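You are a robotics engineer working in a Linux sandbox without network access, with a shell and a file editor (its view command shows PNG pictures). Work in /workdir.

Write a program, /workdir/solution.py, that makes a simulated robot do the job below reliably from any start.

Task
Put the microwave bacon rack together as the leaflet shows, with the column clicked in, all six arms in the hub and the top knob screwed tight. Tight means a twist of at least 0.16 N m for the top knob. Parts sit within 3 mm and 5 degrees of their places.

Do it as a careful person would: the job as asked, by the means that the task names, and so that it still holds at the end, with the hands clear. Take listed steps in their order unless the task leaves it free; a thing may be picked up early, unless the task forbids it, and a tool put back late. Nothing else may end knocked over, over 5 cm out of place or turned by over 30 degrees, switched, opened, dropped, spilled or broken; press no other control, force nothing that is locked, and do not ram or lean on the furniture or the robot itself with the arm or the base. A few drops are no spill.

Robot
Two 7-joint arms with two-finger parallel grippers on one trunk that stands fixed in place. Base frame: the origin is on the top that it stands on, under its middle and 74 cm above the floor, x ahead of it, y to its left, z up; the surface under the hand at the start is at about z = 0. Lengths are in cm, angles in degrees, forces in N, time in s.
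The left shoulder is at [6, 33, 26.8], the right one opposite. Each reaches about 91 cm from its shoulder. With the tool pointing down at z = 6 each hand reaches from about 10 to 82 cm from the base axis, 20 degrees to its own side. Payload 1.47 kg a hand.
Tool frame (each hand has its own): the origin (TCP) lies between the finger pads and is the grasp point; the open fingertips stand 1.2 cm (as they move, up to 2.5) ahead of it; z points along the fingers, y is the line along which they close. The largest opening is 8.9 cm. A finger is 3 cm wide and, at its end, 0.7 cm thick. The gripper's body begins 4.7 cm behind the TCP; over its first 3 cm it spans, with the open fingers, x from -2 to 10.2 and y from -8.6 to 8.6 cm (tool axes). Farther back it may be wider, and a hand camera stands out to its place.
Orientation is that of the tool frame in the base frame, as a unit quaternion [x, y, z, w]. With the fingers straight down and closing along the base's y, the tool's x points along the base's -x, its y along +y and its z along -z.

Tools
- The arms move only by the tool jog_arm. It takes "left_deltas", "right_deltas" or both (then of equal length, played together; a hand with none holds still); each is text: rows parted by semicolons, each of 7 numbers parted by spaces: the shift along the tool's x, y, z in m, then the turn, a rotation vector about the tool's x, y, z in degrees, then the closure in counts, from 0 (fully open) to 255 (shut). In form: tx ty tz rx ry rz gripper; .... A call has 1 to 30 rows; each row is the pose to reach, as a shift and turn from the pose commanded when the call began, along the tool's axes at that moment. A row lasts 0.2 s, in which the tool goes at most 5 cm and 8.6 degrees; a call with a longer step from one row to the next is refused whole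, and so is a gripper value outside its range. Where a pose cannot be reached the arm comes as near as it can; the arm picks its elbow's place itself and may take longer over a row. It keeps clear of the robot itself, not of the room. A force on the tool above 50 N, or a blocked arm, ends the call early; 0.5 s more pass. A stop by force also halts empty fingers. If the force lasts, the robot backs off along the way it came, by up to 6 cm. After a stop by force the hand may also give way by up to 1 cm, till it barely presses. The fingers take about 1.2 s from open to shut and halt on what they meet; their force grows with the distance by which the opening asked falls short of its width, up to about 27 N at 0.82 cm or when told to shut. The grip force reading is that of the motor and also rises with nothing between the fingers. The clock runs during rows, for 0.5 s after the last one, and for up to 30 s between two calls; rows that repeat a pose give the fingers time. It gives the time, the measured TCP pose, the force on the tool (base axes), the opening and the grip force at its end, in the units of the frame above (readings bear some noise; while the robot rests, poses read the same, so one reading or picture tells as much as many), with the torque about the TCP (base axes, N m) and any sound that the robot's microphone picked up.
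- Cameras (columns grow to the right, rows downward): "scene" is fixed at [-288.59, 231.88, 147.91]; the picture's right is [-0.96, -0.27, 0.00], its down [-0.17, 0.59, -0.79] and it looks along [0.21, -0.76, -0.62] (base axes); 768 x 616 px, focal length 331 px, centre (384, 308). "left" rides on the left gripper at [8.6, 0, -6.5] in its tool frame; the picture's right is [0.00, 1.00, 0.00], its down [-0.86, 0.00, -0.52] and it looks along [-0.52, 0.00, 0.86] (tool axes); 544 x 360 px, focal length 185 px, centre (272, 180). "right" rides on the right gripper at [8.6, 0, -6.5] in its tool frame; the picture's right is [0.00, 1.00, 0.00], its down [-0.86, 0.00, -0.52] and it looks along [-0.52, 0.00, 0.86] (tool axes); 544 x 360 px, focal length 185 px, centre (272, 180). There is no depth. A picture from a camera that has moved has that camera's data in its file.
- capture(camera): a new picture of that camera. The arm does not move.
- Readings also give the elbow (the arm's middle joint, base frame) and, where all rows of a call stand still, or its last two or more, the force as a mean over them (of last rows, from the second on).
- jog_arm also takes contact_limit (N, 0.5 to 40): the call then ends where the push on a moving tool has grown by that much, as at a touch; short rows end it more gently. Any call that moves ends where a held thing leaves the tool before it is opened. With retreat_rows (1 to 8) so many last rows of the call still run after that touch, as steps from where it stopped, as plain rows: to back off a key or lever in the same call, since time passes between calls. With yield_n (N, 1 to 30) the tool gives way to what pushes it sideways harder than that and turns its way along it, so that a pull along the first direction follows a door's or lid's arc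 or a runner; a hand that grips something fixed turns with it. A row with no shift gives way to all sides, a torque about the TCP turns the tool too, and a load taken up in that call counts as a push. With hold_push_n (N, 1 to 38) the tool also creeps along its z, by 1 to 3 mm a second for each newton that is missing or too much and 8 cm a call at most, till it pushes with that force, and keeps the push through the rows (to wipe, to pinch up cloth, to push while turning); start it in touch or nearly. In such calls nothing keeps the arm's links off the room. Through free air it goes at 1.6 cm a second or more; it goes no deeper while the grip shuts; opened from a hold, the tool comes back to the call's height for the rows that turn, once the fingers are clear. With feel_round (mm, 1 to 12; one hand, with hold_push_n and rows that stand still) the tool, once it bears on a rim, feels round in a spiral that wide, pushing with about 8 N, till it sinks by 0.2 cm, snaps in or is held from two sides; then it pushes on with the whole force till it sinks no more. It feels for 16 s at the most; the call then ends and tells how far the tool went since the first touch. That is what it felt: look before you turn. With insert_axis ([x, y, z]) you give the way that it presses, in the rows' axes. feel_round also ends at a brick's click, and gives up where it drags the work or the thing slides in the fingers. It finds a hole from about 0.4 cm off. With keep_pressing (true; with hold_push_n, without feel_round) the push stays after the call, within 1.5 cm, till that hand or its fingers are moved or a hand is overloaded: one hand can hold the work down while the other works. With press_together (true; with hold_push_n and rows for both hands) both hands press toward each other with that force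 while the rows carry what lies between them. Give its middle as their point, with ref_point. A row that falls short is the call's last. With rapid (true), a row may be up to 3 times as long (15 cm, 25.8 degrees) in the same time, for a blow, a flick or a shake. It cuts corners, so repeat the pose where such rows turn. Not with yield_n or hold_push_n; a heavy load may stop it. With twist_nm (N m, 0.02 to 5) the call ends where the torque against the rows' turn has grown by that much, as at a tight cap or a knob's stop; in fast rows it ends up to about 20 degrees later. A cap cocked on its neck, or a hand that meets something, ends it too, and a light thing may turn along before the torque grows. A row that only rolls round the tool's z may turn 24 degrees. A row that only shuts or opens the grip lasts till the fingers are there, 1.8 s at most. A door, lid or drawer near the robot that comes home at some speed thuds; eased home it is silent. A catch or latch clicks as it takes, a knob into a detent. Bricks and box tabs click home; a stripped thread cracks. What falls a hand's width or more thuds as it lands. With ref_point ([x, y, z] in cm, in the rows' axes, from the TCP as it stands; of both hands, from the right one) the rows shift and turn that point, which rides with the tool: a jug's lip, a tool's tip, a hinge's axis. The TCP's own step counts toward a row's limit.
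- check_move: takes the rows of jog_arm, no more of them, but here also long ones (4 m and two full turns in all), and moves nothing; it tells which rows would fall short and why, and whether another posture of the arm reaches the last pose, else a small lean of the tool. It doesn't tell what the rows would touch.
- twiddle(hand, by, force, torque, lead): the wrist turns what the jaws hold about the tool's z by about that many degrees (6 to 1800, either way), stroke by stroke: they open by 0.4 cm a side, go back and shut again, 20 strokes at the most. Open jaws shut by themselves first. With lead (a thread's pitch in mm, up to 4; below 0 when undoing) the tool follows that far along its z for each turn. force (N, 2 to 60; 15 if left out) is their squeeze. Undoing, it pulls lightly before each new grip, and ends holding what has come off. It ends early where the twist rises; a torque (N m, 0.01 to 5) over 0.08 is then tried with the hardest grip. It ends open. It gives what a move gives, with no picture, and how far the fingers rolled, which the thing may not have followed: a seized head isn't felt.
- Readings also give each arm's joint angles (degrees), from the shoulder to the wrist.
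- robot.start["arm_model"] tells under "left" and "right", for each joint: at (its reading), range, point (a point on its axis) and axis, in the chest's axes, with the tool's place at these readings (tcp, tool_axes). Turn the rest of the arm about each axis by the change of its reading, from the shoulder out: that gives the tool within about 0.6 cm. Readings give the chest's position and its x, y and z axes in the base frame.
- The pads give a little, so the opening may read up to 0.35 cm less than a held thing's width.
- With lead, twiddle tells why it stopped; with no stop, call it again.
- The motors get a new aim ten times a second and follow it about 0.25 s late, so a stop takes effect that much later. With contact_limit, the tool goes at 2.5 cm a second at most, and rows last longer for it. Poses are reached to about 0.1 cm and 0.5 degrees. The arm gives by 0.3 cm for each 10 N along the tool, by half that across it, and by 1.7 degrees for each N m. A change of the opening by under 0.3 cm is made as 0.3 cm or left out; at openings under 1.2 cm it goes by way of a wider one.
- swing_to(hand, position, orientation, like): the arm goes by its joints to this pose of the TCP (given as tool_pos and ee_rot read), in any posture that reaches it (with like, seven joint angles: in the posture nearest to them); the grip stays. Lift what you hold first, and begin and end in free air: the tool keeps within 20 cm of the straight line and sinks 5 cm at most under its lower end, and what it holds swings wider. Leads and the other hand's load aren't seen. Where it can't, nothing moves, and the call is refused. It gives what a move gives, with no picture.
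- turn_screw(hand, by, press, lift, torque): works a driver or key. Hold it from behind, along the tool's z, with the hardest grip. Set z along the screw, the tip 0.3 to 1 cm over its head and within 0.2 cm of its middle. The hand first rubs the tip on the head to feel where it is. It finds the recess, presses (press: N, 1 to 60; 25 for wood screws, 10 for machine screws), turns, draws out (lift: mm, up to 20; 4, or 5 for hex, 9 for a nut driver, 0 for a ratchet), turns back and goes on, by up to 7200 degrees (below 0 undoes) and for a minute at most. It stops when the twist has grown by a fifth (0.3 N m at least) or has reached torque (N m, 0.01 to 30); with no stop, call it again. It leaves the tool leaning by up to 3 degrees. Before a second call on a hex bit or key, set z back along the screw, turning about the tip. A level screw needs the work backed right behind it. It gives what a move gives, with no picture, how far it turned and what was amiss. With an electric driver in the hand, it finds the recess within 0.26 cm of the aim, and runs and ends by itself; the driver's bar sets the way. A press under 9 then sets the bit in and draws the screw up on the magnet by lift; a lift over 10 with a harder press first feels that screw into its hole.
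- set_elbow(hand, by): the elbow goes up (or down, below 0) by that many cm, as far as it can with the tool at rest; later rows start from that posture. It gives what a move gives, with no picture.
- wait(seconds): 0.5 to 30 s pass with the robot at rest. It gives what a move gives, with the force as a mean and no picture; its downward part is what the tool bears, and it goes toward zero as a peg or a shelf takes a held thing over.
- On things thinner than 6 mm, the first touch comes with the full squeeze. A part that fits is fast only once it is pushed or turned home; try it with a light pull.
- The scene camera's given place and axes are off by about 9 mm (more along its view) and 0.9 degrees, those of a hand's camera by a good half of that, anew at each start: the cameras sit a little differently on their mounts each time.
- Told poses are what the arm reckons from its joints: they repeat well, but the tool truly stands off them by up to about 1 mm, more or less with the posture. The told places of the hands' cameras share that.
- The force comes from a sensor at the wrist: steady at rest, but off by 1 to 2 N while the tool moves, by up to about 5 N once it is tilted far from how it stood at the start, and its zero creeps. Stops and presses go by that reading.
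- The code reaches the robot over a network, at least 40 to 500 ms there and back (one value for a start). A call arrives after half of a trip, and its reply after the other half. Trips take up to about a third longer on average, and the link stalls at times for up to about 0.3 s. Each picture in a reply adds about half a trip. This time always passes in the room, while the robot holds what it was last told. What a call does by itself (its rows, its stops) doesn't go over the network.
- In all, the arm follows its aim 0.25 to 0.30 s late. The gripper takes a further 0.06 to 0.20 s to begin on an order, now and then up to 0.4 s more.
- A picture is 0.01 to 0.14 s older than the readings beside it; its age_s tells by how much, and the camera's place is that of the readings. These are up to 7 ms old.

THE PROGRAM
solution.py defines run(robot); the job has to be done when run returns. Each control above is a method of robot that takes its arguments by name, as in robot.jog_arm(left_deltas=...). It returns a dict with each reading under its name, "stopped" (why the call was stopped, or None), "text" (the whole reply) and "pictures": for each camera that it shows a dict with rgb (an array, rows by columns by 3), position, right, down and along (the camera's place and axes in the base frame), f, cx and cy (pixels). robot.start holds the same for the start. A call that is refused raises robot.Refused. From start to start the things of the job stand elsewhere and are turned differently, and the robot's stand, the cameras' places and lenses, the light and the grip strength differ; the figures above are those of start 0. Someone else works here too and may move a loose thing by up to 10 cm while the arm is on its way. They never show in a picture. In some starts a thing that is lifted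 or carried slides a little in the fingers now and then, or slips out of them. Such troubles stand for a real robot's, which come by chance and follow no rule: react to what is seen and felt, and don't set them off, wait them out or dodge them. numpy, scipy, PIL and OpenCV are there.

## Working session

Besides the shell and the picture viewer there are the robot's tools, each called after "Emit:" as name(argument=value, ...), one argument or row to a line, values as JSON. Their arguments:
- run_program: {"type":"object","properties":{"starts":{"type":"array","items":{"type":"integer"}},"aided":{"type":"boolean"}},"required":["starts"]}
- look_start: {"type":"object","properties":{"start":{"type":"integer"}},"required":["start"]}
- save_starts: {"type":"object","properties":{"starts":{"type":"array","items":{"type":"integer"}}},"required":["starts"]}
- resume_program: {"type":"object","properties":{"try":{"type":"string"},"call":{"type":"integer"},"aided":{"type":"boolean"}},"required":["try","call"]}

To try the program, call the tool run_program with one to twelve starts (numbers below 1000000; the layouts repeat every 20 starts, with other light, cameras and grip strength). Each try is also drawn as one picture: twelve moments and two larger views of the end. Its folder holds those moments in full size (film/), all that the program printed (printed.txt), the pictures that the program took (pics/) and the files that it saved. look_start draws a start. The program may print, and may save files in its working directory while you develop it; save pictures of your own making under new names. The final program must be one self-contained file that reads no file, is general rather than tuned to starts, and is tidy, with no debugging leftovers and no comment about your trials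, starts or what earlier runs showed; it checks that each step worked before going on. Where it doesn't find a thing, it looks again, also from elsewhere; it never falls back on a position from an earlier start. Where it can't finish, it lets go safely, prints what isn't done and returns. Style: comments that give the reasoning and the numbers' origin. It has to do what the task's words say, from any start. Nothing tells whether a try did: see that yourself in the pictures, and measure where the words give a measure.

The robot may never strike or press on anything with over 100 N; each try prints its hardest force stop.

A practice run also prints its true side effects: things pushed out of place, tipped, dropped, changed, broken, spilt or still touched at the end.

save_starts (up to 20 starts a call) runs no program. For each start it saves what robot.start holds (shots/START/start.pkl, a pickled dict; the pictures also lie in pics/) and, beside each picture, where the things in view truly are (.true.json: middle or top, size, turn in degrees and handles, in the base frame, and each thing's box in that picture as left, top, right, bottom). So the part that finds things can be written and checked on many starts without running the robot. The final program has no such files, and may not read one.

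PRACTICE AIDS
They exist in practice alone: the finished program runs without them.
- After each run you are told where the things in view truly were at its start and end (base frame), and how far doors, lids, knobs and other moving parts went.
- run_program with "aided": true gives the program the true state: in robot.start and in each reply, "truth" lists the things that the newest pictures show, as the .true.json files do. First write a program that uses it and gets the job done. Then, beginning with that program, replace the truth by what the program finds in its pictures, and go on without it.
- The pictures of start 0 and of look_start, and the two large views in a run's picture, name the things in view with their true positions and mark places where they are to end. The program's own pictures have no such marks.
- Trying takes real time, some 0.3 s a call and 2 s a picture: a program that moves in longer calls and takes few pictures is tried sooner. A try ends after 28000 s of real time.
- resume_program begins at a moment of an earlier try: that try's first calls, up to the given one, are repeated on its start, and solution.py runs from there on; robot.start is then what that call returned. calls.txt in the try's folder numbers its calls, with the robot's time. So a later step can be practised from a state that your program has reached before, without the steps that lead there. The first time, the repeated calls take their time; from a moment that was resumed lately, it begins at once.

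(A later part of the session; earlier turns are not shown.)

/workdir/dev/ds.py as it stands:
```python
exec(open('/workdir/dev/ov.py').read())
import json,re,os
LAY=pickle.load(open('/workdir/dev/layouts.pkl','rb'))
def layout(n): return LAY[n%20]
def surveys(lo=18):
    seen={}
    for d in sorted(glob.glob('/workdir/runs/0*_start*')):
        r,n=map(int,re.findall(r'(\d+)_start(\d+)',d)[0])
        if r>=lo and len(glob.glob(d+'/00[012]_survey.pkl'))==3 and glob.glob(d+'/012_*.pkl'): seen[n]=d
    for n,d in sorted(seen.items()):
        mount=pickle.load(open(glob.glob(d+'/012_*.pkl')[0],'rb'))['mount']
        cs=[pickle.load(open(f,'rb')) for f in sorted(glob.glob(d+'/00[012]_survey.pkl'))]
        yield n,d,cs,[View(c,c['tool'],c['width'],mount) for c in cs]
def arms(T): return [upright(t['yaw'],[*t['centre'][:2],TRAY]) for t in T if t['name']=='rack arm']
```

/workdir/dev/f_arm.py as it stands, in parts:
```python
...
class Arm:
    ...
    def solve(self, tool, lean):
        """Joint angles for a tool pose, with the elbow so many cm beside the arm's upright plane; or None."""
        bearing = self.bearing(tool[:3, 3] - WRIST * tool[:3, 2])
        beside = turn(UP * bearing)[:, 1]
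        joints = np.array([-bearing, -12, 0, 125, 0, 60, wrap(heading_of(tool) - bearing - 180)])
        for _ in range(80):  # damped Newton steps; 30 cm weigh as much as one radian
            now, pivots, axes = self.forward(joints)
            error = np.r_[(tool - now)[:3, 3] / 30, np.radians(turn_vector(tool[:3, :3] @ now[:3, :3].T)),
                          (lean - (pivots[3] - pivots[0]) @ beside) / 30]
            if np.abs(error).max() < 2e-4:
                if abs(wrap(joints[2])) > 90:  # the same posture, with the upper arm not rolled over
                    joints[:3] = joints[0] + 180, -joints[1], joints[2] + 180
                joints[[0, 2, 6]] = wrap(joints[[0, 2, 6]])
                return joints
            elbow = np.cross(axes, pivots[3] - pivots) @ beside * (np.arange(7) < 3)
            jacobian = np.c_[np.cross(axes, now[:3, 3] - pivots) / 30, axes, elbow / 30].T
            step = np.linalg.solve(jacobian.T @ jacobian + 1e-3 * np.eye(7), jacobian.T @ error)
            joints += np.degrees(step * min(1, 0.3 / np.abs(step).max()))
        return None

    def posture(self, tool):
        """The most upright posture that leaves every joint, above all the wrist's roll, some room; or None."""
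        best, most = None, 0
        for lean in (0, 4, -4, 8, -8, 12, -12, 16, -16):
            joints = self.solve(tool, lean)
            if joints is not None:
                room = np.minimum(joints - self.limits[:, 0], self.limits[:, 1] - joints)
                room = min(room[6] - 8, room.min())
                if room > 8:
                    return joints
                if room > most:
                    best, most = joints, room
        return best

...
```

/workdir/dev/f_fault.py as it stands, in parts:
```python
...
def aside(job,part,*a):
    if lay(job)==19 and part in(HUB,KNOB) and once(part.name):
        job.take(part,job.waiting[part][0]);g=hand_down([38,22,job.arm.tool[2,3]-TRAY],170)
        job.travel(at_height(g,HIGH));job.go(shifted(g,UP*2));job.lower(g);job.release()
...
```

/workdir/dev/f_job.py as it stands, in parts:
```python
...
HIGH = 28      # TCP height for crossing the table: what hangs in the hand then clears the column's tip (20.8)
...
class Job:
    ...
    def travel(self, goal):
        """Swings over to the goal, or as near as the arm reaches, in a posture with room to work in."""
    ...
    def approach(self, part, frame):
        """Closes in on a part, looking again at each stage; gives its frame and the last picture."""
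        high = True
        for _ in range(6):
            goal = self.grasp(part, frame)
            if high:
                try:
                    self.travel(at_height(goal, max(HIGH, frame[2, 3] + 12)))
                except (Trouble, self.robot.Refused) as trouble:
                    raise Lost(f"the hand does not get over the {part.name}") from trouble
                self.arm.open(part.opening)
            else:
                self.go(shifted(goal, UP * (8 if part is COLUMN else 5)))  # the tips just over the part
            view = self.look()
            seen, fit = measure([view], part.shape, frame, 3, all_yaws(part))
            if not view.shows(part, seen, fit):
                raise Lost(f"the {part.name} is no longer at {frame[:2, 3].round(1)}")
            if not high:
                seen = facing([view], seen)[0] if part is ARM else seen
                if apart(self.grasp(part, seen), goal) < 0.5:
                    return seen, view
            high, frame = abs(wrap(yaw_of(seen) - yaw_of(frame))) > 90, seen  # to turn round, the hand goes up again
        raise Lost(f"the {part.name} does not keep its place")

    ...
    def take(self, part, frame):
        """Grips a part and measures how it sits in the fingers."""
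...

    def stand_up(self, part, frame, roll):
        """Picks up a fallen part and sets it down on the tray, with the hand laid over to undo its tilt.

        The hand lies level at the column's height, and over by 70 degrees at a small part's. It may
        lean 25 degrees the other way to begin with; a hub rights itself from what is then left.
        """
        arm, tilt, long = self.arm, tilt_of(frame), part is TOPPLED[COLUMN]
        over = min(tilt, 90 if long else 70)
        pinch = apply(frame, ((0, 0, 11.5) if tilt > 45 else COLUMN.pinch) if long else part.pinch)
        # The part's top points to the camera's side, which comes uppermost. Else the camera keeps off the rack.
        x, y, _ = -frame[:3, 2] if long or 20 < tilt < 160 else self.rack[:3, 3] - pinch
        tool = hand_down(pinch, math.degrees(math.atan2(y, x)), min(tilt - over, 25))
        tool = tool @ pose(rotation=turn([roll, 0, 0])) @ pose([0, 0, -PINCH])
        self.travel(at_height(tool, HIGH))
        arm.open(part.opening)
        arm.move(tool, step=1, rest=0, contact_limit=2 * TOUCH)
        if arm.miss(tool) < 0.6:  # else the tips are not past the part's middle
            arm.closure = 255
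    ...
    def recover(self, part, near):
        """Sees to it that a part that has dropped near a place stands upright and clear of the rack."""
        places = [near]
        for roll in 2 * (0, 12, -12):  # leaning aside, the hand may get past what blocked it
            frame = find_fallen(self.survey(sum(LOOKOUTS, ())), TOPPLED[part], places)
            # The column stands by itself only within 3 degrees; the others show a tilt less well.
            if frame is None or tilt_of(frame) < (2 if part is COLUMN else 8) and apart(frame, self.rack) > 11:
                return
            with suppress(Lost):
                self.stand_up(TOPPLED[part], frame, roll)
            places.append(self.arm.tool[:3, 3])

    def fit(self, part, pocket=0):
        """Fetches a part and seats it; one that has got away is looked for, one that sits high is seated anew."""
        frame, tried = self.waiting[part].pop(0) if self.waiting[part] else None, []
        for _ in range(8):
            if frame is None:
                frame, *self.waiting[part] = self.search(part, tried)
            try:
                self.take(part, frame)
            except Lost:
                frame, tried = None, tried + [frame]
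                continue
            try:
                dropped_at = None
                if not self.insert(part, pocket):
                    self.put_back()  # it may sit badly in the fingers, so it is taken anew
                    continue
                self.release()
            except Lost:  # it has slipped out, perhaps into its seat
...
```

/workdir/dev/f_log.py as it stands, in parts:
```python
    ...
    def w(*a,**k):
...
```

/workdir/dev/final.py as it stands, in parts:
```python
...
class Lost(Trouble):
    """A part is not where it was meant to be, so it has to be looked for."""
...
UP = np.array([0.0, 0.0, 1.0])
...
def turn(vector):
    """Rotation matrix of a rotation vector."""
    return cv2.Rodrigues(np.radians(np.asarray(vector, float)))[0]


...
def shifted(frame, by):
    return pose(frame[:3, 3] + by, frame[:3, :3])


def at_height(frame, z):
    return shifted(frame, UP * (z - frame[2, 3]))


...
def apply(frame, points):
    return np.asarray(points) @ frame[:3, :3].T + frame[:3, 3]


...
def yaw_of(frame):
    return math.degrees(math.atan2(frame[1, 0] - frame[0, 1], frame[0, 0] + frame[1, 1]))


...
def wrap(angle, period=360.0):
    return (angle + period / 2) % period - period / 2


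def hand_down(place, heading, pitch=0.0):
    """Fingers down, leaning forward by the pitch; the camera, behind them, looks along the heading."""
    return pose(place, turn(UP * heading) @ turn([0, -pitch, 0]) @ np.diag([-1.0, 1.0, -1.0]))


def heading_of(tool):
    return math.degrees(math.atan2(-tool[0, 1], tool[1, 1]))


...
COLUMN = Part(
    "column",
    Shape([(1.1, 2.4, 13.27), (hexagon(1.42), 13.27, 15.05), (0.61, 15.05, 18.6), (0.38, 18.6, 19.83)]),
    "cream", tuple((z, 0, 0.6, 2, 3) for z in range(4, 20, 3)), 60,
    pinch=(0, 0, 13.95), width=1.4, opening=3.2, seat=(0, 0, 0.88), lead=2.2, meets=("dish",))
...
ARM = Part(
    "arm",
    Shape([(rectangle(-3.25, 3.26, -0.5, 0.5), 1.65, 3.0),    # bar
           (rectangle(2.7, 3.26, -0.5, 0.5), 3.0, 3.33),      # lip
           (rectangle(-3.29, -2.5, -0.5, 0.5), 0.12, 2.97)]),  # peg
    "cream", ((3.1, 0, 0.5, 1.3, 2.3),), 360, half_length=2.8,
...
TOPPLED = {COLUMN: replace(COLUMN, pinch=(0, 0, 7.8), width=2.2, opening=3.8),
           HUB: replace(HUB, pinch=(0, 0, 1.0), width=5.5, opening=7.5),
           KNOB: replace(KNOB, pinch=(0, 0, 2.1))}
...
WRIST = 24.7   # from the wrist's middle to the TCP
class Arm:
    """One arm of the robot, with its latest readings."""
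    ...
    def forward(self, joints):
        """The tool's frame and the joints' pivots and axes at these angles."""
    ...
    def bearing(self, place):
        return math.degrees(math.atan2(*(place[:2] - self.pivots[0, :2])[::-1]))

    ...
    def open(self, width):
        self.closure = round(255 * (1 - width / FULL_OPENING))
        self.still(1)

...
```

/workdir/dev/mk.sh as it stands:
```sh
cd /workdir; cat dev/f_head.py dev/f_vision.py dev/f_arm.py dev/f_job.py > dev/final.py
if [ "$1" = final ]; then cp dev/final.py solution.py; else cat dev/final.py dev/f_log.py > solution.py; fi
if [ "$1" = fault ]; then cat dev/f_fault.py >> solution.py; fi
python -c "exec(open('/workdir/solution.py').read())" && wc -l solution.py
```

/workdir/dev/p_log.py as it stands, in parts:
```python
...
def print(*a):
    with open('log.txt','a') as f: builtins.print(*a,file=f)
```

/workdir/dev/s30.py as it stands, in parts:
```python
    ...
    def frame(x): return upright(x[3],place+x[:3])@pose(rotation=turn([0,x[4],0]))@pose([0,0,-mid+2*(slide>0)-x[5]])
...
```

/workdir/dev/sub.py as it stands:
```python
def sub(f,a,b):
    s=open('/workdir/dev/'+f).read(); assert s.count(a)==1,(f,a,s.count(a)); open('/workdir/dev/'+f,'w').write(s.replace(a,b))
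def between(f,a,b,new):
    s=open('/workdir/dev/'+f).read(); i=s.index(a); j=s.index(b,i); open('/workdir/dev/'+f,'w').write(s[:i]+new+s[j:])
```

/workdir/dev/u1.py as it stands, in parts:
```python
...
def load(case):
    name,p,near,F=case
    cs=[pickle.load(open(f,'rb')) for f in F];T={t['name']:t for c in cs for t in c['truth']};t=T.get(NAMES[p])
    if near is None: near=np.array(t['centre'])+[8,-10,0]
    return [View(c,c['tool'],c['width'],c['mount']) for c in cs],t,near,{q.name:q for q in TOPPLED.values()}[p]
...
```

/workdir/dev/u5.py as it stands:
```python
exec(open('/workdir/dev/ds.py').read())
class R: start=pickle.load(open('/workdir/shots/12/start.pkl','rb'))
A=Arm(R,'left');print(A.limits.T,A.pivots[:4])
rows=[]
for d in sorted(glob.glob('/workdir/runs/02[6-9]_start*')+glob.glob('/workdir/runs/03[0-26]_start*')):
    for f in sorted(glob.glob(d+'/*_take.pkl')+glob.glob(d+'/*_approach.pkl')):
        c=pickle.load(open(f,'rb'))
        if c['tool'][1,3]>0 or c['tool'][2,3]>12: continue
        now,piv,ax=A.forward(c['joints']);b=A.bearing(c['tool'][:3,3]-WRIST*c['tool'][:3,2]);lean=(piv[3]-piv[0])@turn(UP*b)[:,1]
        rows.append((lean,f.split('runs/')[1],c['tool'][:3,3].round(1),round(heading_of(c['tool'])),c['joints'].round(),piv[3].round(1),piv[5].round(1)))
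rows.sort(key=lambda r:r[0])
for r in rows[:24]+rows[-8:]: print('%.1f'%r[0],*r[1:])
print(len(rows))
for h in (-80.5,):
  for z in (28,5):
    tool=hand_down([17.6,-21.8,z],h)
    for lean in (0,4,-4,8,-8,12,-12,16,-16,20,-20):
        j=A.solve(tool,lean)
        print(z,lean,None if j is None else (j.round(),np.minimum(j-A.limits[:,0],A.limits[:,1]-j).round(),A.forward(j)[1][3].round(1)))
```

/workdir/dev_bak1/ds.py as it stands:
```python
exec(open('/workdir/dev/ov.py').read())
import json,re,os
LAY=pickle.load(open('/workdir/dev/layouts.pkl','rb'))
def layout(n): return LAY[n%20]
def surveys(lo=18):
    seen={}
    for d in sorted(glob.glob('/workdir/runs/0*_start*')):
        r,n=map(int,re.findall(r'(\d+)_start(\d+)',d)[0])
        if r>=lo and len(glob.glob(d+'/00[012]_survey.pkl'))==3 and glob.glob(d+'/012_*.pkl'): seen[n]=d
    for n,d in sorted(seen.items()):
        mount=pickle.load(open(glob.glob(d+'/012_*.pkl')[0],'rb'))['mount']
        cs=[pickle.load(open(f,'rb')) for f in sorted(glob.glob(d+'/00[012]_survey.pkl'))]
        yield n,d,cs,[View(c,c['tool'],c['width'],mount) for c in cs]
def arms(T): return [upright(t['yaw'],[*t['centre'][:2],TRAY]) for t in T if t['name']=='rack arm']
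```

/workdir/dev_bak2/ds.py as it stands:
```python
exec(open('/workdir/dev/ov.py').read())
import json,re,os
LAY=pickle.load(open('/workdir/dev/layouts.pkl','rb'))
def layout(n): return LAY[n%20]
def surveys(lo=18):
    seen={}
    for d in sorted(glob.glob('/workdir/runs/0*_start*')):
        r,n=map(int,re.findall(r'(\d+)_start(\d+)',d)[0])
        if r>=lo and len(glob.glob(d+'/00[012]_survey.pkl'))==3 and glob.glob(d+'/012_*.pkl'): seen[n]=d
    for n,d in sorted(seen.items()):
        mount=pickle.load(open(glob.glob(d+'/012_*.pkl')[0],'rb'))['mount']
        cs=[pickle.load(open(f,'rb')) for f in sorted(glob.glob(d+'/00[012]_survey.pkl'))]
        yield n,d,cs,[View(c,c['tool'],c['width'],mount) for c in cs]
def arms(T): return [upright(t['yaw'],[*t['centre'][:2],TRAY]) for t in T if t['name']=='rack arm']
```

```bash
cd /workdir; sed -i "s/if c\['tool'\]\[1,3\]>0 or/if 'joints' not in c or c['tool'][1,3]>0 or/" dev/u5.py; python dev/u5.py
```

```text
[[-175. -116. -175.   -3. -175.  -95. -175.]
 [ 175.  118.  175.  181.  175.  178.  175.]] [[ 5.99 33.01 26.8 ]
 [ 5.99 33.01 26.8 ]
 [-0.72 45.4  52.49]
 [ 3.15 42.72 54.8 ]]
-15.1 029_start3/053_take.pkl [ 18.3 -19.4   4.9] -81 [128.  46. -59. 109.  49.  54. 144.] [-4.7 12.2 45.2] [ 12.9 -13.8  29.5]
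-15.1 036_start3/093_take.pkl [ 18.4 -19.3   4.9] -82 [128.  46. -59. 110.  49.  54. 143.] [-4.6 12.2 45.3] [ 13.  -13.8  29.5]
-15.1 031_start85/061_take.pkl [ 13.5 -13.6   4.9] -85 [-37. -38. 116. 125.  47.  48. 144.] [-6.9 17.4 48.6] [ 8.2 -8.  29.5]
-15.0 028_start65/061_take.pkl [ 13.6 -13.8   4.9] -84 [-38. -38. 116. 124.  48.  48. 144.] [-6.7 17.2 48.6] [ 8.5 -8.1 29.5]
-14.9 031_start85/060_approach.pkl [ 13.4 -13.6   9.8] -84 [-30. -35. 106. 124.  43.  54. 146.] [-6.9 19.6 50. ] [ 8.7 -7.7 34.5]
-14.8 028_start63/043_take.pkl [ 18.2 -19.3   4.8] -82 [128.  45. -58. 109.  48.  54. 144.] [-4.4 12.2 45.4] [ 12.9 -13.9  29.6]
-14.8 030_start23/049_take.pkl [ 18.3 -19.4   4.9] -81 [128.  45. -58. 109.  48.  54. 144.] [-4.3 12.2 45.4] [ 13.1 -13.8  29.6]
-14.8 028_start63/042_approach.pkl [ 18.1 -19.3   9.8] -81 [132.  42. -65. 108.  45.  60. 146.] [-4.7 14.  47. ] [ 13.  -13.6  34.4]
-14.7 030_start23/048_approach.pkl [ 18.3 -19.4   9.8] -81 [131.  42. -65. 108.  45.  60. 146.] [-4.6 13.8 46.9] [ 13.3 -13.8  34.6]
-14.7 036_start3/092_approach.pkl [ 18.3 -19.3   9.8] -82 [132.  42. -65. 108.  44.  60. 146.] [-4.6 13.9 47. ] [ 13.2 -13.7  34.5]
-14.7 028_start65/060_approach.pkl [ 13.5 -13.7   9.9] -85 [-31. -34. 107. 124.  42.  54. 146.] [-6.7 19.6 50.2] [ 8.7 -7.8 34.6]
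-14.6 036_start3/091_approach.pkl [ 18.5 -19.9   9.8] -82 [130.  43. -64. 107.  45.  60. 146.] [-4.5 13.5 46.7] [ 13.4 -14.3  34.5]
-14.6 031_start83/054_approach.pkl [ 18.2 -19.3   9.8] -81 [131.  42. -64. 108.  44.  60. 147.] [-4.5 13.9 47. ] [ 13.1 -13.8  34.5]
-14.6 032_start88/063_approach.pkl [ 18.6 -21.5   9.9] -82 [128.  46. -63. 102.  46.  63. 146.] [-4.2 12.3 45.6] [ 13.6 -15.9  34.6]
-14.6 029_start3/052_approach.pkl [ 18.4 -19.8   9.8] -81 [130.  43. -64. 107.  45.  60. 146.] [-4.4 13.5 46.7] [ 13.4 -14.2  34.6]
-14.5 028_start61/062_approach.pkl [ 16.7 -20.4   9.8] -81 [132.  43. -64. 107.  45.  60. 149.] [-5.  13.8 46.8] [ 11.8 -14.5  34.5]
-14.5 031_start83/055_take.pkl [ 18.1 -19.3   4.8] -82 [127.  44. -57. 110.  48.  53. 144.] [-4.1 12.3 45.7] [ 12.9 -13.7  29.5]
-14.5 036_start8/109_approach.pkl [ 18.6 -21.5   9.8] -82 [128.  45. -63. 102.  46.  62. 146.] [-4.  12.3 45.7] [ 13.7 -15.8  34.5]
-14.5 036_start12/079_approach.pkl [ 17.7 -21.8   9.8] -81 [129.  45. -63. 102.  46.  62. 148.] [-4.4 12.5 45.7] [ 12.8 -16.   34.4]
-14.5 028_start68/083_approach.pkl [ 18.6 -21.7   9.8] -82 [127.  46. -63. 102.  46.  62. 146.] [-4.  12.2 45.6] [ 13.7 -16.   34.4]
-14.5 028_start61/061_approach.pkl [ 17.  -21.    9.8] -81 [131.  44. -63. 105.  45.  61. 149.] [-4.8 13.3 46.4] [ 12.1 -15.1  34.5]
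-14.3 036_start8/110_take.pkl [ 18.6 -21.6   4.8] -82 [124.  48. -56. 104.  48.  56. 145.] [-3.6 11.  44.4] [ 13.5 -15.8  29.5]
-14.3 031_start81/062_approach.pkl [ 16.7 -20.4   9.9] -81 [132.  42. -63. 107.  44.  60. 150.] [-4.9 13.9 46.9] [ 11.7 -14.5  34.5]
-14.3 030_start21/043_approach.pkl [ 16.8 -20.4   9.9] -80 [132.  42. -63. 107.  43.  60. 150.] [-4.8 13.9 46.9] [ 11.8 -14.5  34.5]
0.6 029_start7/039_take.pkl [ 28.9 -14.    4.9] -103 [ 61.  25.   3. 116.  -2.  39. 143.] [14.  17.9 51.2] [25.8 -7.1 29.6]
0.6 028_start67/049_take.pkl [ 28.8 -14.1   4.8] -103 [ 61.  25.   3. 116.  -2.  39. 143.] [14.  17.9 51.2] [25.7 -7.2 29.5]
0.6 036_start11/115_take.pkl [27.6 -9.3  6. ] 117 [ 59.  16.   4. 127.  -2.  37.   2.] [12.5 21.5 53.5] [24.3 -2.4 30.7]
0.6 031_start75/069_take.pkl [ 30.6 -15.    6. ] 117 [ 60.  26.   3. 112.  -2.  42.   1.] [14.6 17.7 50.8] [27.4 -8.1 30.6]
0.6 027_start55/068_take.pkl [ 30.7 -14.9   5.9] 117 [ 60.  26.   3. 112.  -2.  42.   2.] [14.6 17.7 50.8] [27.5 -8.  30.7]
1.2 029_start7/059_approach.pkl [ 25.  -13.    9.9] -103 [ 59.  15.   9. 120.  -4.  44. 148.] [11.9 21.7 53.7] [22.3 -5.9 34.6]
1.2 029_start7/058_approach.pkl [ 24.8 -13.6   9.9] -103 [ 59.  16.  10. 119.  -3.  45. 147.] [12.1 21.3 53.5] [22.4 -6.4 34.6]
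1.5 029_start7/060_take.pkl [ 25.  -13.1   4.9] -103 [ 59.  22.   8. 121.  -5.  38. 149.] [13.3 19.2 52.2] [22.6 -6.1 29.6]
955
28 0 (array([ 78.,  16.,  -0.,  88.,  -0.,  76., 178.]), array([ 97., 102., 175.,  91., 175., 102.,  -3.]), array([ 8.7, 20. , 53.4]))
28 4 (array([  49.,   19.,   35.,   87.,  -11.,   77., -175.]), array([126.,  99., 140.,  90., 164., 101.,  -0.]), array([12.7, 20.6, 53. ]))
28 -4 (array([107.,  19., -35.,  87.,  11.,  77., 170.]), array([ 68.,  99., 140.,  90., 164., 101.,   5.]), array([ 4.9, 19. , 53. ]))
28 8 (array([  32.,   27.,   59.,   87.,  -23.,   80., -168.]), array([143.,  91., 116.,  90., 152.,  98.,   7.]), array([16.7, 20.9, 51.8]))
28 -8 (array([124.,  27., -59.,  87.,  23.,  80., 163.]), array([ 51.,  91., 116.,  90., 152.,  98.,  12.]), array([ 1.1, 17.6, 51.8]))
28 12 (array([  25.,   37.,   76.,   86.,  -36.,   85., -160.]), array([150.,  81.,  99.,  89., 139.,  93.,  15.]), array([20.9, 20.6, 49.4]))
28 -12 (array([131.,  37., -76.,  86.,  36.,  85., 155.]), array([ 44.,  81.,  99.,  89., 139.,  93.,  20.]), array([-2.6, 15.6, 49.4]))
28 16 (array([-157.,  -52.,  -88.,   84.,  -53.,   95., -151.]), array([ 18.,  64.,  87.,  87., 122.,  83.,  24.]), array([25.3, 19.2, 44.8]))
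28 -16 (array([-47., -52.,  88.,  84.,  53.,  95., 147.]), array([128.,  64.,  87.,  87., 122.,  83.,  28.]), array([-6. , 12.6, 44.8]))
28 20 None
28 -20 None
5 0 (array([ 78.,  30.,  -0., 106.,  -0.,  43., 178.]), array([ 97.,  88., 175.,  75., 175., 135.,  -3.]), array([10. , 14.1, 49.4]))
5 4 (array([  62.,   32.,   18.,  106.,  -14.,   44., -173.]), array([113.,  86., 157.,  75., 161., 134.,   2.]), array([13.9, 14.9, 49.1]))
5 -4 (array([ 94.,  32., -18., 106.,  14.,  44., 168.]), array([ 81.,  86., 157.,  75., 161., 134.,   7.]), array([ 6.1, 13.2, 49.1]))
5 8 (array([  47.,   36.,   35.,  105.,  -27.,   47., -165.]), array([128.,  82., 140.,  76., 148., 131.,  10.]), array([17.8, 15.7, 48. ]))
5 -8 (array([109.,  36., -35., 105.,  27.,  47., 160.]), array([ 66.,  82., 140.,  76., 148., 131.,  15.]), array([ 2.2, 12.4, 48. ]))
5 12 (array([  36.,   43.,   49.,  104.,  -40.,   52., -157.]), array([139.,  75., 126.,  77., 135., 126.,  18.]), array([21.7, 16.6, 46. ]))
5 -12 (array([120.,  43., -49., 104.,  40.,  52., 152.]), array([ 55.,  75., 126.,  77., 135., 126.,  23.]), array([-1.7, 11.6, 46. ]))
5 16 (array([  28.,   52.,   62.,  103.,  -53.,   60., -150.]), array([147.,  66., 113.,  78., 122., 118.,  25.]), array([25.6, 17.4, 42.8]))
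5 -16 (array([128.,  52., -62., 103.,  53.,  60., 145.]), array([ 47.,  66., 113.,  78., 122., 118.,  30.]), array([-5.7, 10.8, 42.8]))
5 20 (array([  22.,   66.,   76.,  101.,  -69.,   72., -144.]), array([153.,  52.,  99.,  80., 106., 106.,  31.]), array([29.6, 18.2, 37.3]))
5 -20 (array([134.,  66., -76., 101.,  69.,  72., 139.]), array([ 41.,  52.,  99.,  80., 106., 106.,  36.]), array([-9.6,  9.9, 37.3]))
```

```bash
cd /workdir; grep -l "blocked" runs/*/log.txt | while read f; do echo $f $(grep -c blocked $f) $(grep -m1 blocked $f | cut -c1-130); done; grep -h "TEXT" runs/02[4-9]*/log.txt runs/03*/log.txt | sed 's/[0-9.]\+/N/g' | cut -c1-150 | sort | uniq -c | sort -rn; cat > dev/u6.py <<'E'
exec(open('/workdir/dev/ds.py').read())
class R: start=pickle.load(open('/workdir/shots/12/start.pkl','rb'))
A=Arm(R,'left')
rows=[]
for d in sorted(glob.glob('/workdir/runs/02[6-9]_start*')+glob.glob('/workdir/runs/03[0-26-9]_start*')+glob.glob('/workdir/runs/04*_start*')):
    if d[-13:]<sys.argv[1] and False: continue
    if d.split('/')[-1][:3]<sys.argv[1]: continue
    for f in sorted(glob.glob(d+'/*_take.pkl')):
        c=pickle.load(open(f,'rb'))
        if 'joints' not in c or c['tool'][1,3]>0 or c['width']>2: continue
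        now,piv,ax=A.forward(c['joints']);w=c['tool'][:3,3]-WRIST*c['tool'][:3,2];b=A.bearing(w);lean=(piv[3]-piv[0])@turn(UP*b)[:,1]
        e=piv[3];cl=e[0]+(w[0]-e[0])*e[1]/(e[1]-w[1])
        rows.append((cl,lean,wrap(heading_of(c['tool'])-b-180),c['joints'][6],f.split('runs/')[1],c['tool'][:3,3].round(1),c['joints'].round(),piv[3].round(1)))
rows.sort(key=lambda r:r[0])
for r in rows[:int(sys.argv[2])]: print('c %.1f lean %.1f roll0 %.0f roll %.0f'%r[:4],*r[4:])
print('most lean');rows.sort(key=lambda r:-r[1])
for r in rows[:8]: print('c %.1f lean %.1f roll0 %.0f roll %.0f'%r[:4],*r[4:])
E
python dev/u6.py 026 45
```

```text
runs/036_start12/log.txt 1 TEXT stopped in row 1 (left hand): the arm was blocked (arm near the robot's body); the commanded pose is now the measured one
    100    TEXT heard: snap
     59    TEXT heard: thud
     15    TEXT stopped in row N (left hand): it sank and bears again, or is held from two sides; the commanded pose is now the measured one
     12    TEXT stopped in row N (left hand): the held thing left the tool; the commanded pose is now the measured one
     11    TEXT the left tool went since the first touch: [N, -N, -N]
      9    TEXT the left tool went since the first touch: [N, N, -N]
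      7    TEXT the left tool went since the first touch: [-N, N, -N]
      4    TEXT the left tool went since the first touch: [-N, -N, -N]
      1    TEXT stopped in row N (left hand): the force on the tool passed its limit at N N (the readings are from after the stop); the commanded pose is now 
      1    TEXT stopped in row N (left hand): the arm was blocked (arm near the robot's body); the commanded pose is now the measured one
      1    TEXT stopped (left hand): the held thing left the tool; the commanded pose is now the measured one
c 3.4 lean -11.8 roll0 175 roll 151 027_start57/057_take.pkl [ 17.2 -26.2   5.1] [117.  50. -48.  92.  43.  58. 151.] [-1.5  9.3 43.1]
c 3.6 lean -13.9 roll0 178 roll 150 031_start72/056_take.pkl [ 17.6 -21.8   4.9] [124.  47. -55. 104.  46.  55. 150.] [-3.7 11.3 44.7]
c 3.6 lean -11.6 roll0 176 roll 151 031_start77/057_take.pkl [ 17.3 -26.    4.9] [116.  49. -47.  93.  42.  57. 151.] [-1.3  9.3 43.3]
c 3.7 lean -13.9 roll0 178 roll 149 031_start81/063_take.pkl [ 16.7 -20.4   4.8] [127.  44. -55. 108.  45.  53. 149.] [-4.1 12.3 45.6]
c 3.7 lean -13.8 roll0 178 roll 149 027_start52/055_take.pkl [ 17.5 -21.7   4.9] [124.  46. -54. 104.  46.  55. 149.] [-3.5 11.3 44.8]
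c 3.7 lean -13.9 roll0 179 roll 150 028_start61/063_take.pkl [ 16.7 -20.4   4.8] [127.  44. -55. 108.  46.  52. 150.] [-4.1 12.3 45.7]
c 3.8 lean -13.9 roll0 178 roll 148 029_start1/111_take.pkl [ 16.8 -20.4   4.8] [127.  44. -55. 108.  45.  52. 148.] [-4.  12.4 45.7]
c 3.8 lean -13.9 roll0 179 roll 149 030_start21/044_take.pkl [ 16.8 -20.3   4.8] [127.  44. -55. 108.  46.  53. 149.] [-4.  12.3 45.7]
c 4.0 lean -14.2 roll0 175 roll 145 032_start88/064_take.pkl [ 18.6 -21.7   4.8] [124.  48. -56. 104.  48.  56. 145.] [-3.5 11.  44.4]
c 4.0 lean -14.3 roll0 175 roll 145 036_start8/110_take.pkl [ 18.6 -21.6   4.8] [124.  48. -56. 104.  48.  56. 145.] [-3.6 11.  44.4]
c 4.0 lean -14.2 roll0 174 roll 145 028_start68/084_take.pkl [ 18.7 -21.6   4.9] [123.  48. -56. 103.  48.  56. 145.] [-3.4 10.9 44.4]
c 4.2 lean -15.1 roll0 175 roll 144 029_start3/053_take.pkl [ 18.3 -19.4   4.9] [128.  46. -59. 109.  49.  54. 144.] [-4.7 12.2 45.2]
c 4.3 lean -14.8 roll0 175 roll 144 028_start63/043_take.pkl [ 18.2 -19.3   4.8] [128.  45. -58. 109.  48.  54. 144.] [-4.4 12.2 45.4]
c 4.4 lean -15.1 roll0 175 roll 143 036_start3/093_take.pkl [ 18.4 -19.3   4.9] [128.  46. -59. 110.  49.  54. 143.] [-4.6 12.2 45.3]
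c 4.4 lean -15.1 roll0 177 roll 144 031_start85/061_take.pkl [ 13.5 -13.6   4.9] [-37. -38. 116. 125.  47.  48. 144.] [-6.9 17.4 48.6]
c 4.5 lean -14.8 roll0 175 roll 144 030_start23/049_take.pkl [ 18.3 -19.4   4.9] [128.  45. -58. 109.  48.  54. 144.] [-4.3 12.2 45.4]
c 4.6 lean -15.0 roll0 176 roll 144 028_start65/061_take.pkl [ 13.6 -13.8   4.9] [-38. -38. 116. 124.  48.  48. 144.] [-6.7 17.2 48.6]
c 4.6 lean -14.5 roll0 175 roll 144 031_start83/055_take.pkl [ 18.1 -19.3   4.8] [127.  44. -57. 110.  48.  53. 144.] [-4.1 12.3 45.7]
c 4.7 lean -11.9 roll0 175 roll 150 031_start75/049_take.pkl [ 23.  -29.4   4.9] [109.  61. -55.  77.  51.  67. 150.] [ 1.   6.  38.2]
c 5.1 lean -11.6 roll0 175 roll 151 027_start55/037_take.pkl [ 23.  -29.4   4.9] [109.  60. -53.  77.  49.  66. 151.] [ 1.4  6.1 38.6]
c 5.8 lean -11.9 roll0 168 roll 142 027_start59/049_take.pkl [ 16.4 -18.1   4.7] [125.  37. -50. 114.  39.  48. 142.] [-2.3 14.  48.2]
c 5.8 lean -12.1 roll0 168 roll 141 029_start19/062_take.pkl [ 16.4 -18.    4.8] [125.  37. -51. 114.  40.  48. 141.] [-2.5 14.  48.1]
c 5.8 lean -10.6 roll0 167 roll 144 031_start71/059_take.pkl [ 17.  -21.6   4.9] [117.  40. -44. 105.  36.  50. 144.] [-0.5 12.1 46.9]
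c 5.9 lean -11.9 roll0 168 roll 142 028_start59/057_take.pkl [ 16.4 -18.1   4.8] [125.  37. -50. 114.  39.  48. 142.] [-2.3 14.1 48.3]
c 6.0 lean -11.9 roll0 168 roll 142 032_start79/057_take.pkl [ 16.4 -18.    4.8] [125.  37. -50. 115.  39.  47. 142.] [-2.3 14.2 48.3]
c 6.4 lean -10.7 roll0 172 roll 149 027_start57/070_take.pkl [ 21.2 -25.7   4.9] [110.  48. -44.  91.  39.  56. 149.] [ 1.3  8.8 43.5]
c 6.6 lean -10.5 roll0 172 roll 149 031_start77/037_take.pkl [ 21.2 -25.6   4.9] [109.  48. -43.  92.  38.  56. 149.] [ 1.5  8.9 43.7]
c 6.7 lean -11.3 roll0 175 roll 150 028_start43/061_take.pkl [ 18.2 -19.3   4.8] [120.  38. -48. 111.  38.  48. 150.] [-1.  13.  47.7]
c 7.9 lean -11.9 roll0 170 roll 145 036_start8/085_take.pkl [ 22.6 -21.1   4.8] [114.  44. -48. 103.  40.  53. 145.] [ 0.4 10.6 45.6]
c 7.9 lean -12.6 roll0 172 roll 145 036_start6/098_take.pkl [ 20.7 -17.6   4.8] [121.  39. -52. 113.  41.  49. 145.] [-1.4 12.9 47.5]
c 7.9 lean -11.8 roll0 171 roll 146 032_start88/052_take.pkl [ 22.6 -21.2   4.8] [113.  43. -48. 102.  40.  52. 146.] [ 0.5 10.6 45.7]
c 7.9 lean -13.5 roll0 171 roll 141 028_start65/043_take.pkl [ 17.5 -13.4   4.8] [-46. -35. 120. 124.  44.  45. 141.] [-3.8 16.3 49.4]
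c 7.9 lean -11.9 roll0 170 roll 145 028_start68/066_take.pkl [ 22.7 -21.2   4.8] [114.  44. -48. 102.  40.  53. 145.] [ 0.5 10.6 45.6]
c 8.0 lean -10.9 roll0 174 roll 151 027_start52/043_take.pkl [ 21.5 -21.1   4.9] [113.  41. -45. 104.  36.  50. 151.] [ 0.8 11.3 46.5]
c 8.0 lean -13.2 roll0 171 roll 142 031_start85/043_take.pkl [ 17.4 -13.2   4.8] [-47. -34. 121. 124.  42.  46. 142.] [-3.5 16.3 49.5]
c 8.0 lean -11.1 roll0 174 roll 150 028_start61/056_take.pkl [ 20.7 -19.8   4.8] [115.  39. -46. 108.  37.  49. 150.] [ 0.3 12.1 47.2]
c 8.0 lean -11.1 roll0 174 roll 150 030_start21/050_take.pkl [ 20.7 -19.7   4.9] [116.  39. -46. 108.  37.  49. 150.] [ 0.2 12.2 47.3]
c 8.1 lean -11.0 roll0 174 roll 150 029_start1/085_take.pkl [ 20.7 -19.8   4.8] [115.  39. -46. 108.  37.  49. 150.] [ 0.4 12.1 47.2]
c 8.1 lean -11.0 roll0 173 roll 149 031_start81/043_take.pkl [ 20.6 -19.8   4.8] [115.  39. -46. 108.  37.  50. 149.] [ 0.4 12.1 47.2]
c 8.3 lean -10.6 roll0 174 roll 150 031_start72/050_take.pkl [ 21.5 -21.1   4.8] [112.  41. -44. 104.  36.  50. 150.] [ 1.2 11.3 46.6]
c 8.3 lean -8.7 roll0 162 roll 142 036_start10/086_take.pkl [ 16.7 -17.    4.9] [117.  30. -41. 117.  29.  43. 142.] [ 0.9 15.2 50.1]
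c 8.4 lean -10.6 roll0 168 roll 145 031_start77/043_take.pkl [ 25.2 -25.3   4.9] [105.  50. -44.  89.  39.  58. 145.] [ 3.   8.1 42.8]
c 8.4 lean -8.7 roll0 162 roll 142 029_start10/050_take.pkl [ 16.7 -17.1   4.8] [117.  30. -41. 117.  29.  43. 142.] [ 0.9 15.3 50.2]
c 8.4 lean -11.8 roll0 173 roll 147 032_start86/057_take.pkl [ 20.6 -17.6   4.9] [120.  37. -50. 113.  38.  48. 147.] [-0.6 13.2 48. ]
c 8.5 lean -8.6 roll0 162 roll 142 031_start70/061_take.pkl [ 16.8 -17.    4.9] [117.  30. -40. 118.  28.  42. 142.] [ 1.  15.4 50.3]
most lean
c 20.2 lean 1.5 roll0 145 roll 149 029_start7/060_take.pkl [ 25.  -13.1   4.9] [ 59.  22.   8. 121.  -5.  38. 149.] [13.3 19.2 52.2]
c 22.3 lean 0.6 roll0 142 roll 143 028_start67/049_take.pkl [ 28.8 -14.1   4.8] [ 61.  25.   3. 116.  -2.  39. 143.] [14.  17.9 51.2]
c 22.4 lean 0.6 roll0 141 roll 143 029_start7/039_take.pkl [ 28.9 -14.    4.9] [ 61.  25.   3. 116.  -2.  39. 143.] [14.  17.9 51.2]
c 20.4 lean 0.6 roll0 153 roll 154 028_start62/061_take.pkl [ 27.1 -16.2   4.8] [ 64.  27.   3. 113.  -2.  40. 154.] [13.5 16.9 50.7]
c 17.7 lean 0.6 roll0 151 roll 153 032_start78/062_take.pkl [ 22.8 -15.6   4.8] [ 68.  24.   3. 118.  -2.  38. 153.] [11.9 17.6 51.6]
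c 15.9 lean 0.5 roll0 157 roll 158 036_start10/093_take.pkl [ 20.7 -17.5   4.8] [ 72.  25.   2. 116.  -2.  39. 158.] [11.3 16.6 51.1]
c 20.2 lean 0.5 roll0 148 roll 149 028_start58/049_take.pkl [ 26.7 -16.    4.8] [ 65.  26.   2. 114.  -2.  40. 149.] [13.3 16.9 50.7]
c 27.0 lean 0.5 roll0 135 roll 136 028_start67/031_take.pkl [ 36.6 -15.8   4.8] [ 56.  33.   2. 102.  -1.  45. 136.] [17.2 16.  48.5]
```

```bash
cd /workdir; python - <<'E'
exec(open('dev/sub.py').read())
sub('f_arm.py','''                if abs(wrap(joints[2])) > 90:  # the same posture, with the upper arm not rolled over
''','''                if abs(wrap(joints[0] + bearing)) + abs(wrap(joints[2])) > 180:  # the same, the upper arm not rolled over
''')
sub('f_arm.py','''    def posture(self, tool):''','''    def off_mast(self, joints):
        """How far the forearm keeps from the base's axis, where the robot's mast stands."""
        tool, pivots, _ = self.forward(joints)
        return np.linalg.norm(np.linspace(pivots[3], apply(tool, -WRIST * UP), 30)[:, :2], axis=1).min()

    def posture(self, tool):''')
sub('f_arm.py','''            if joints is not None:
                room =''','''            if joints is not None and self.off_mast(joints) > 8:  # it is blocked at 3.5; going down takes up to 4 more
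                room =''')
E
sh dev/mk.sh; cat > dev/u7.py <<'E'
exec(open('/workdir/dev/ds.py').read())
class R: start=pickle.load(open('/workdir/shots/12/start.pkl','rb'))
A=Arm(R,'left')
for n in range(20):
    T=arms(layout(n));T.sort(key=lambda f:f[0,3])
    s=''
    for f in T[:3]:
        tool=hand_down(apply(f,ARM.pinch)*[1,1,0]+UP*28,yaw_of(f))
        for short in range(0,16,2):
            near = shifted(tool, -short * turn(UP * A.bearing(tool[:3, 3]))[:, 0]);j=A.posture(near)
            if j is not None: break
        b=A.bearing(near[:3,3]);piv=A.forward(j)[1];lean=(piv[3]-piv[0])@turn(UP*b)[:,1]
        s+=' | %s sh%d r0 %.0f lean %.0f c %.1f %s'%(tool[:2,3].round(),short,wrap(yaw_of(f)-b-180),lean,A.off_mast(j),j.round().astype(int)[[0,1,2,6]])
    print(n,s)
E
python dev/u7.py
```

```text
1463 solution.py
0  | [ 24. -18.] sh0 r0 161 lean -4 c 14.4 [106  16 -42 154] | [ 28. -18.] sh0 r0 157 lean -0 c 18.7 [ 66  15   0 157] | [ 32. -18.] sh0 r0 154 lean 0 c 20.5 [ 63  19   0 154]
1  | [ 17. -20.] sh0 r0 178 lean 16 c 20.3 [  19   48   91 -152] | [ 21. -20.] sh0 r0 173 lean -8 c 9.8 [124  24 -62 159] | [ 25. -19.] sh0 r0 169 lean -8 c 11.6 [118  25 -61 154]
2  | [ 23. -16.] sh0 r0 157 lean -0 c 16.5 [ 71   8   0 157] | [ 27. -16.] sh0 r0 153 lean -0 c 18.5 [ 67  11   0 153] | [ 31. -17.] sh0 r0 149 lean -0 c 20.3 [ 63  16   0 149]
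3  | [ 18. -19.] sh0 r0 175 lean 16 c 21.0 [  15   46   91 -155] | [ 22. -19.] sh0 r0 171 lean -8 c 10.7 [124  24 -64 156] | [ 26. -18.] sh0 r0 167 lean -8 c 12.4 [118  25 -62 152]
4  | [ 23. -17.] sh0 r0 166 lean -8 c 11.6 [129  22 -69 152] | [ 27. -17.] sh0 r0 162 lean -4 c 15.9 [103  16 -42 155] | [ 31. -16.] sh0 r0 158 lean -0 c 20.3 [ 63  15   0 158]
5  | [ 14. -14.] sh0 r0 176 lean -8 c 8.1 [-11 -17  83 162] | [ 17. -13.] sh0 r0 171 lean -8 c 10.3 [-18 -17  86 157] | [ 21. -13.] sh0 r0 166 lean -8 c 12.3 [152  18 -90 152]
6  | [ 21. -18.] sh0 r0 172 lean -8 c 10.4 [132  21 -69 157] | [ 25. -17.] sh0 r0 168 lean -8 c 12.2 [125  22 -67 153] | [ 29. -16.] sh0 r0 164 lean -4 c 16.6 [100  16 -40 156]
7  | [ 21. -12.] sh0 r0 149 lean 0 c 16.1 [ 72   0   0 149] | [ 25. -13.] sh0 r0 145 lean 0 c 18.1 [ 68   4   0 145] | [ 29. -14.] sh0 r0 141 lean -0 c 19.8 [ 64   9   0 141]
8  | [ 19. -22.] sh0 r0 174 lean 16 c 22.0 [  22   53   92 -155] | [ 23. -21.] sh0 r0 170 lean -8 c 10.1 [117  28 -58 155] | [ 27. -21.] sh0 r0 167 lean -8 c 11.7 [111  29 -57 152]
9  | [ 18. -18.] sh0 r0 163 lean -4 c 11.4 [118  14 -47 155] | [ 22. -19.] sh0 r0 158 lean -0 c 15.7 [ 72  12   0 158] | [ 26. -19.] sh0 r0 155 lean -0 c 17.6 [ 69  16   0 155]
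10  | [ 17. -17.] sh0 r0 162 lean -4 c 10.9 [131  11 -58 155] | [ 21. -17.] sh0 r0 158 lean -0 c 15.0 [ 74   9   0 158] | [ 25. -18.] sh0 r0 154 lean -0 c 17.1 [ 70  13   0 154]
11  | [ 17. -22.] sh0 r0 167 lean -4 c 10.1 [108  19 -36 159] | [ 21. -22.] sh0 r0 163 lean -4 c 11.9 [101  21 -33 155] | [ 25. -22.] sh0 r0 159 lean 0 c 16.5 [ 71  21   0 159]
12  | [ 18. -22.] sh0 r0 178 lean 16 c 21.3 [  23   52   92 -151] | [ 22. -21.] sh0 r0 174 lean 16 c 23.8 [  19   53   92 -155] | [ 25. -20.] sh0 r0 170 lean -8 c 11.4 [113  28 -58 155]
13  | [ 22. -19.] sh0 r0 162 lean -4 c 13.1 [107  16 -40 155] | [ 26. -19.] sh0 r0 158 lean 0 c 17.4 [ 69  16   0 158] | [ 30. -19.] sh0 r0 154 lean 0 c 19.3 [ 65  19   0 154]
14  | [ 24. -21.] sh0 r0 163 lean -4 c 13.5 [ 98  21 -33 156] | [ 28. -21.] sh0 r0 160 lean -4 c 15.2 [ 92  24 -31 152] | [ 32. -21.] sh0 r0 156 lean 0 c 19.8 [ 64  25   0 156]
15  | [ 23. -29.] sh0 r0 175 lean 8 c 21.0 [  45   58   79 -165] | [ 27. -29.] sh0 r0 171 lean -4 c 12.8 [ 88  45 -37 161] | [ 31. -28.] sh0 r0 168 lean -4 c 14.3 [ 86  50 -46 156]
16  | [ 22. -15.] sh0 r0 167 lean -8 c 12.0 [143  19 -81 152] | [ 26. -14.] sh0 r0 162 lean -4 c 16.1 [119  11 -57 155] | [ 30. -14.] sh0 r0 158 lean -0 c 20.3 [ 63   9   0 158]
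17  | [ 17. -26.] sh0 r0 175 lean 12 c 19.8 [  36   49   78 -160] | [ 21. -26.] sh0 r0 172 lean -8 c 8.1 [110  37 -55 155] | [ 25. -25.] sh0 r0 168 lean -8 c 9.7 [105  40 -56 151]
18  | [ 23. -15.] sh0 r0 152 lean -0 c 16.4 [ 71   7   0 152] | [ 27. -16.] sh0 r0 148 lean -0 c 18.4 [ 67  11   0 148] | [ 31. -17.] sh0 r0 145 lean -0 c 20.0 [ 64  15   0 145]
19  | [ 17. -18.] sh0 r0 167 lean -8 c 8.4 [139  21 -71 153] | [ 21. -18.] sh0 r0 163 lean -4 c 12.6 [114  14 -45 156] | [ 25. -18.] sh0 r0 159 lean -4 c 14.4 [104  16 -40 152]
```

```bash
cd /workdir; python - <<'E'
exec(open('dev/sub.py').read())
sub('f_arm.py','self.off_mast(joints) > 8:  # it is blocked at 3.5; going down takes up to 4 more','self.off_mast(joints) > 9:  # blocked at 3.5; going down takes 4 more')
sub('f_job.py','''                try:
                    self.travel(at_height(goal, max(HIGH, frame[2, 3] + 12)))
                except (Trouble, self.robot.Refused) as trouble:
                    raise Lost(f"the hand does not get over the {part.name}") from trouble
''','''                self.travel(at_height(goal, max(HIGH, frame[2, 3] + 12)))
''')
sub('f_job.py','''                self.take(part, frame)
            except Lost:
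''','''                self.take(part, frame)
            except (Trouble, self.robot.Refused):  # it has gone, or the hand does not get to it
''')
sub('f_job.py','def stand_up(self, part, frame, roll):','def stand_up(self, part, frame, attempt):')
sub('f_job.py','''        pinch = apply(frame, ((0, 0, 11.5) if tilt > 45 else COLUMN.pinch) if long else part.pinch)
''','''        # What blocks the fingers may leave room at the column's thin end, or with the hand leaning aside.
        pinch = apply(frame, (0, 0, 17 if attempt % 2 or tilt < 45 else 11.5) if long else part.pinch)
        roll = (0, 12, -12)[attempt // 2]
''')
sub('f_job.py','''        for roll in 2 * (0, 12, -12):  # leaning aside, the hand may get past what blocked it
''','''        for attempt in range(6):
''')
sub('f_job.py','self.stand_up(TOPPLED[part], frame, roll)','self.stand_up(TOPPLED[part], frame, attempt)')
E
sh dev/mk.sh; python dev/u7.py | grep "^\(5\|17\|19\|1\) "
```

```text
1462 solution.py
1  | [ 17. -20.] sh0 r0 178 lean 16 c 20.3 [  19   48   91 -152] | [ 21. -20.] sh0 r0 173 lean -8 c 9.8 [124  24 -62 159] | [ 25. -19.] sh0 r0 169 lean -8 c 11.6 [118  25 -61 154]
5  | [ 14. -14.] sh2 r0 176 lean 12 c 14.6 [ 168  -26  -74 -163] | [ 17. -13.] sh0 r0 171 lean -8 c 10.3 [-18 -17  86 157] | [ 21. -13.] sh0 r0 166 lean -8 c 12.3 [152  18 -90 152]
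17  | [ 17. -26.] sh0 r0 175 lean 12 c 19.8 [  36   49   78 -160] | [ 21. -26.] sh0 r0 172 lean 12 c 22.2 [  33   51   80 -163] | [ 25. -25.] sh0 r0 168 lean -8 c 9.7 [105  40 -56 151]
19  | [ 17. -18.] sh0 r0 167 lean -4 c 10.5 [123  13 -50 160] | [ 21. -18.] sh0 r0 163 lean -4 c 12.6 [114  14 -45 156] | [ 25. -18.] sh0 r0 159 lean -4 c 14.4 [104  16 -40 152]
```

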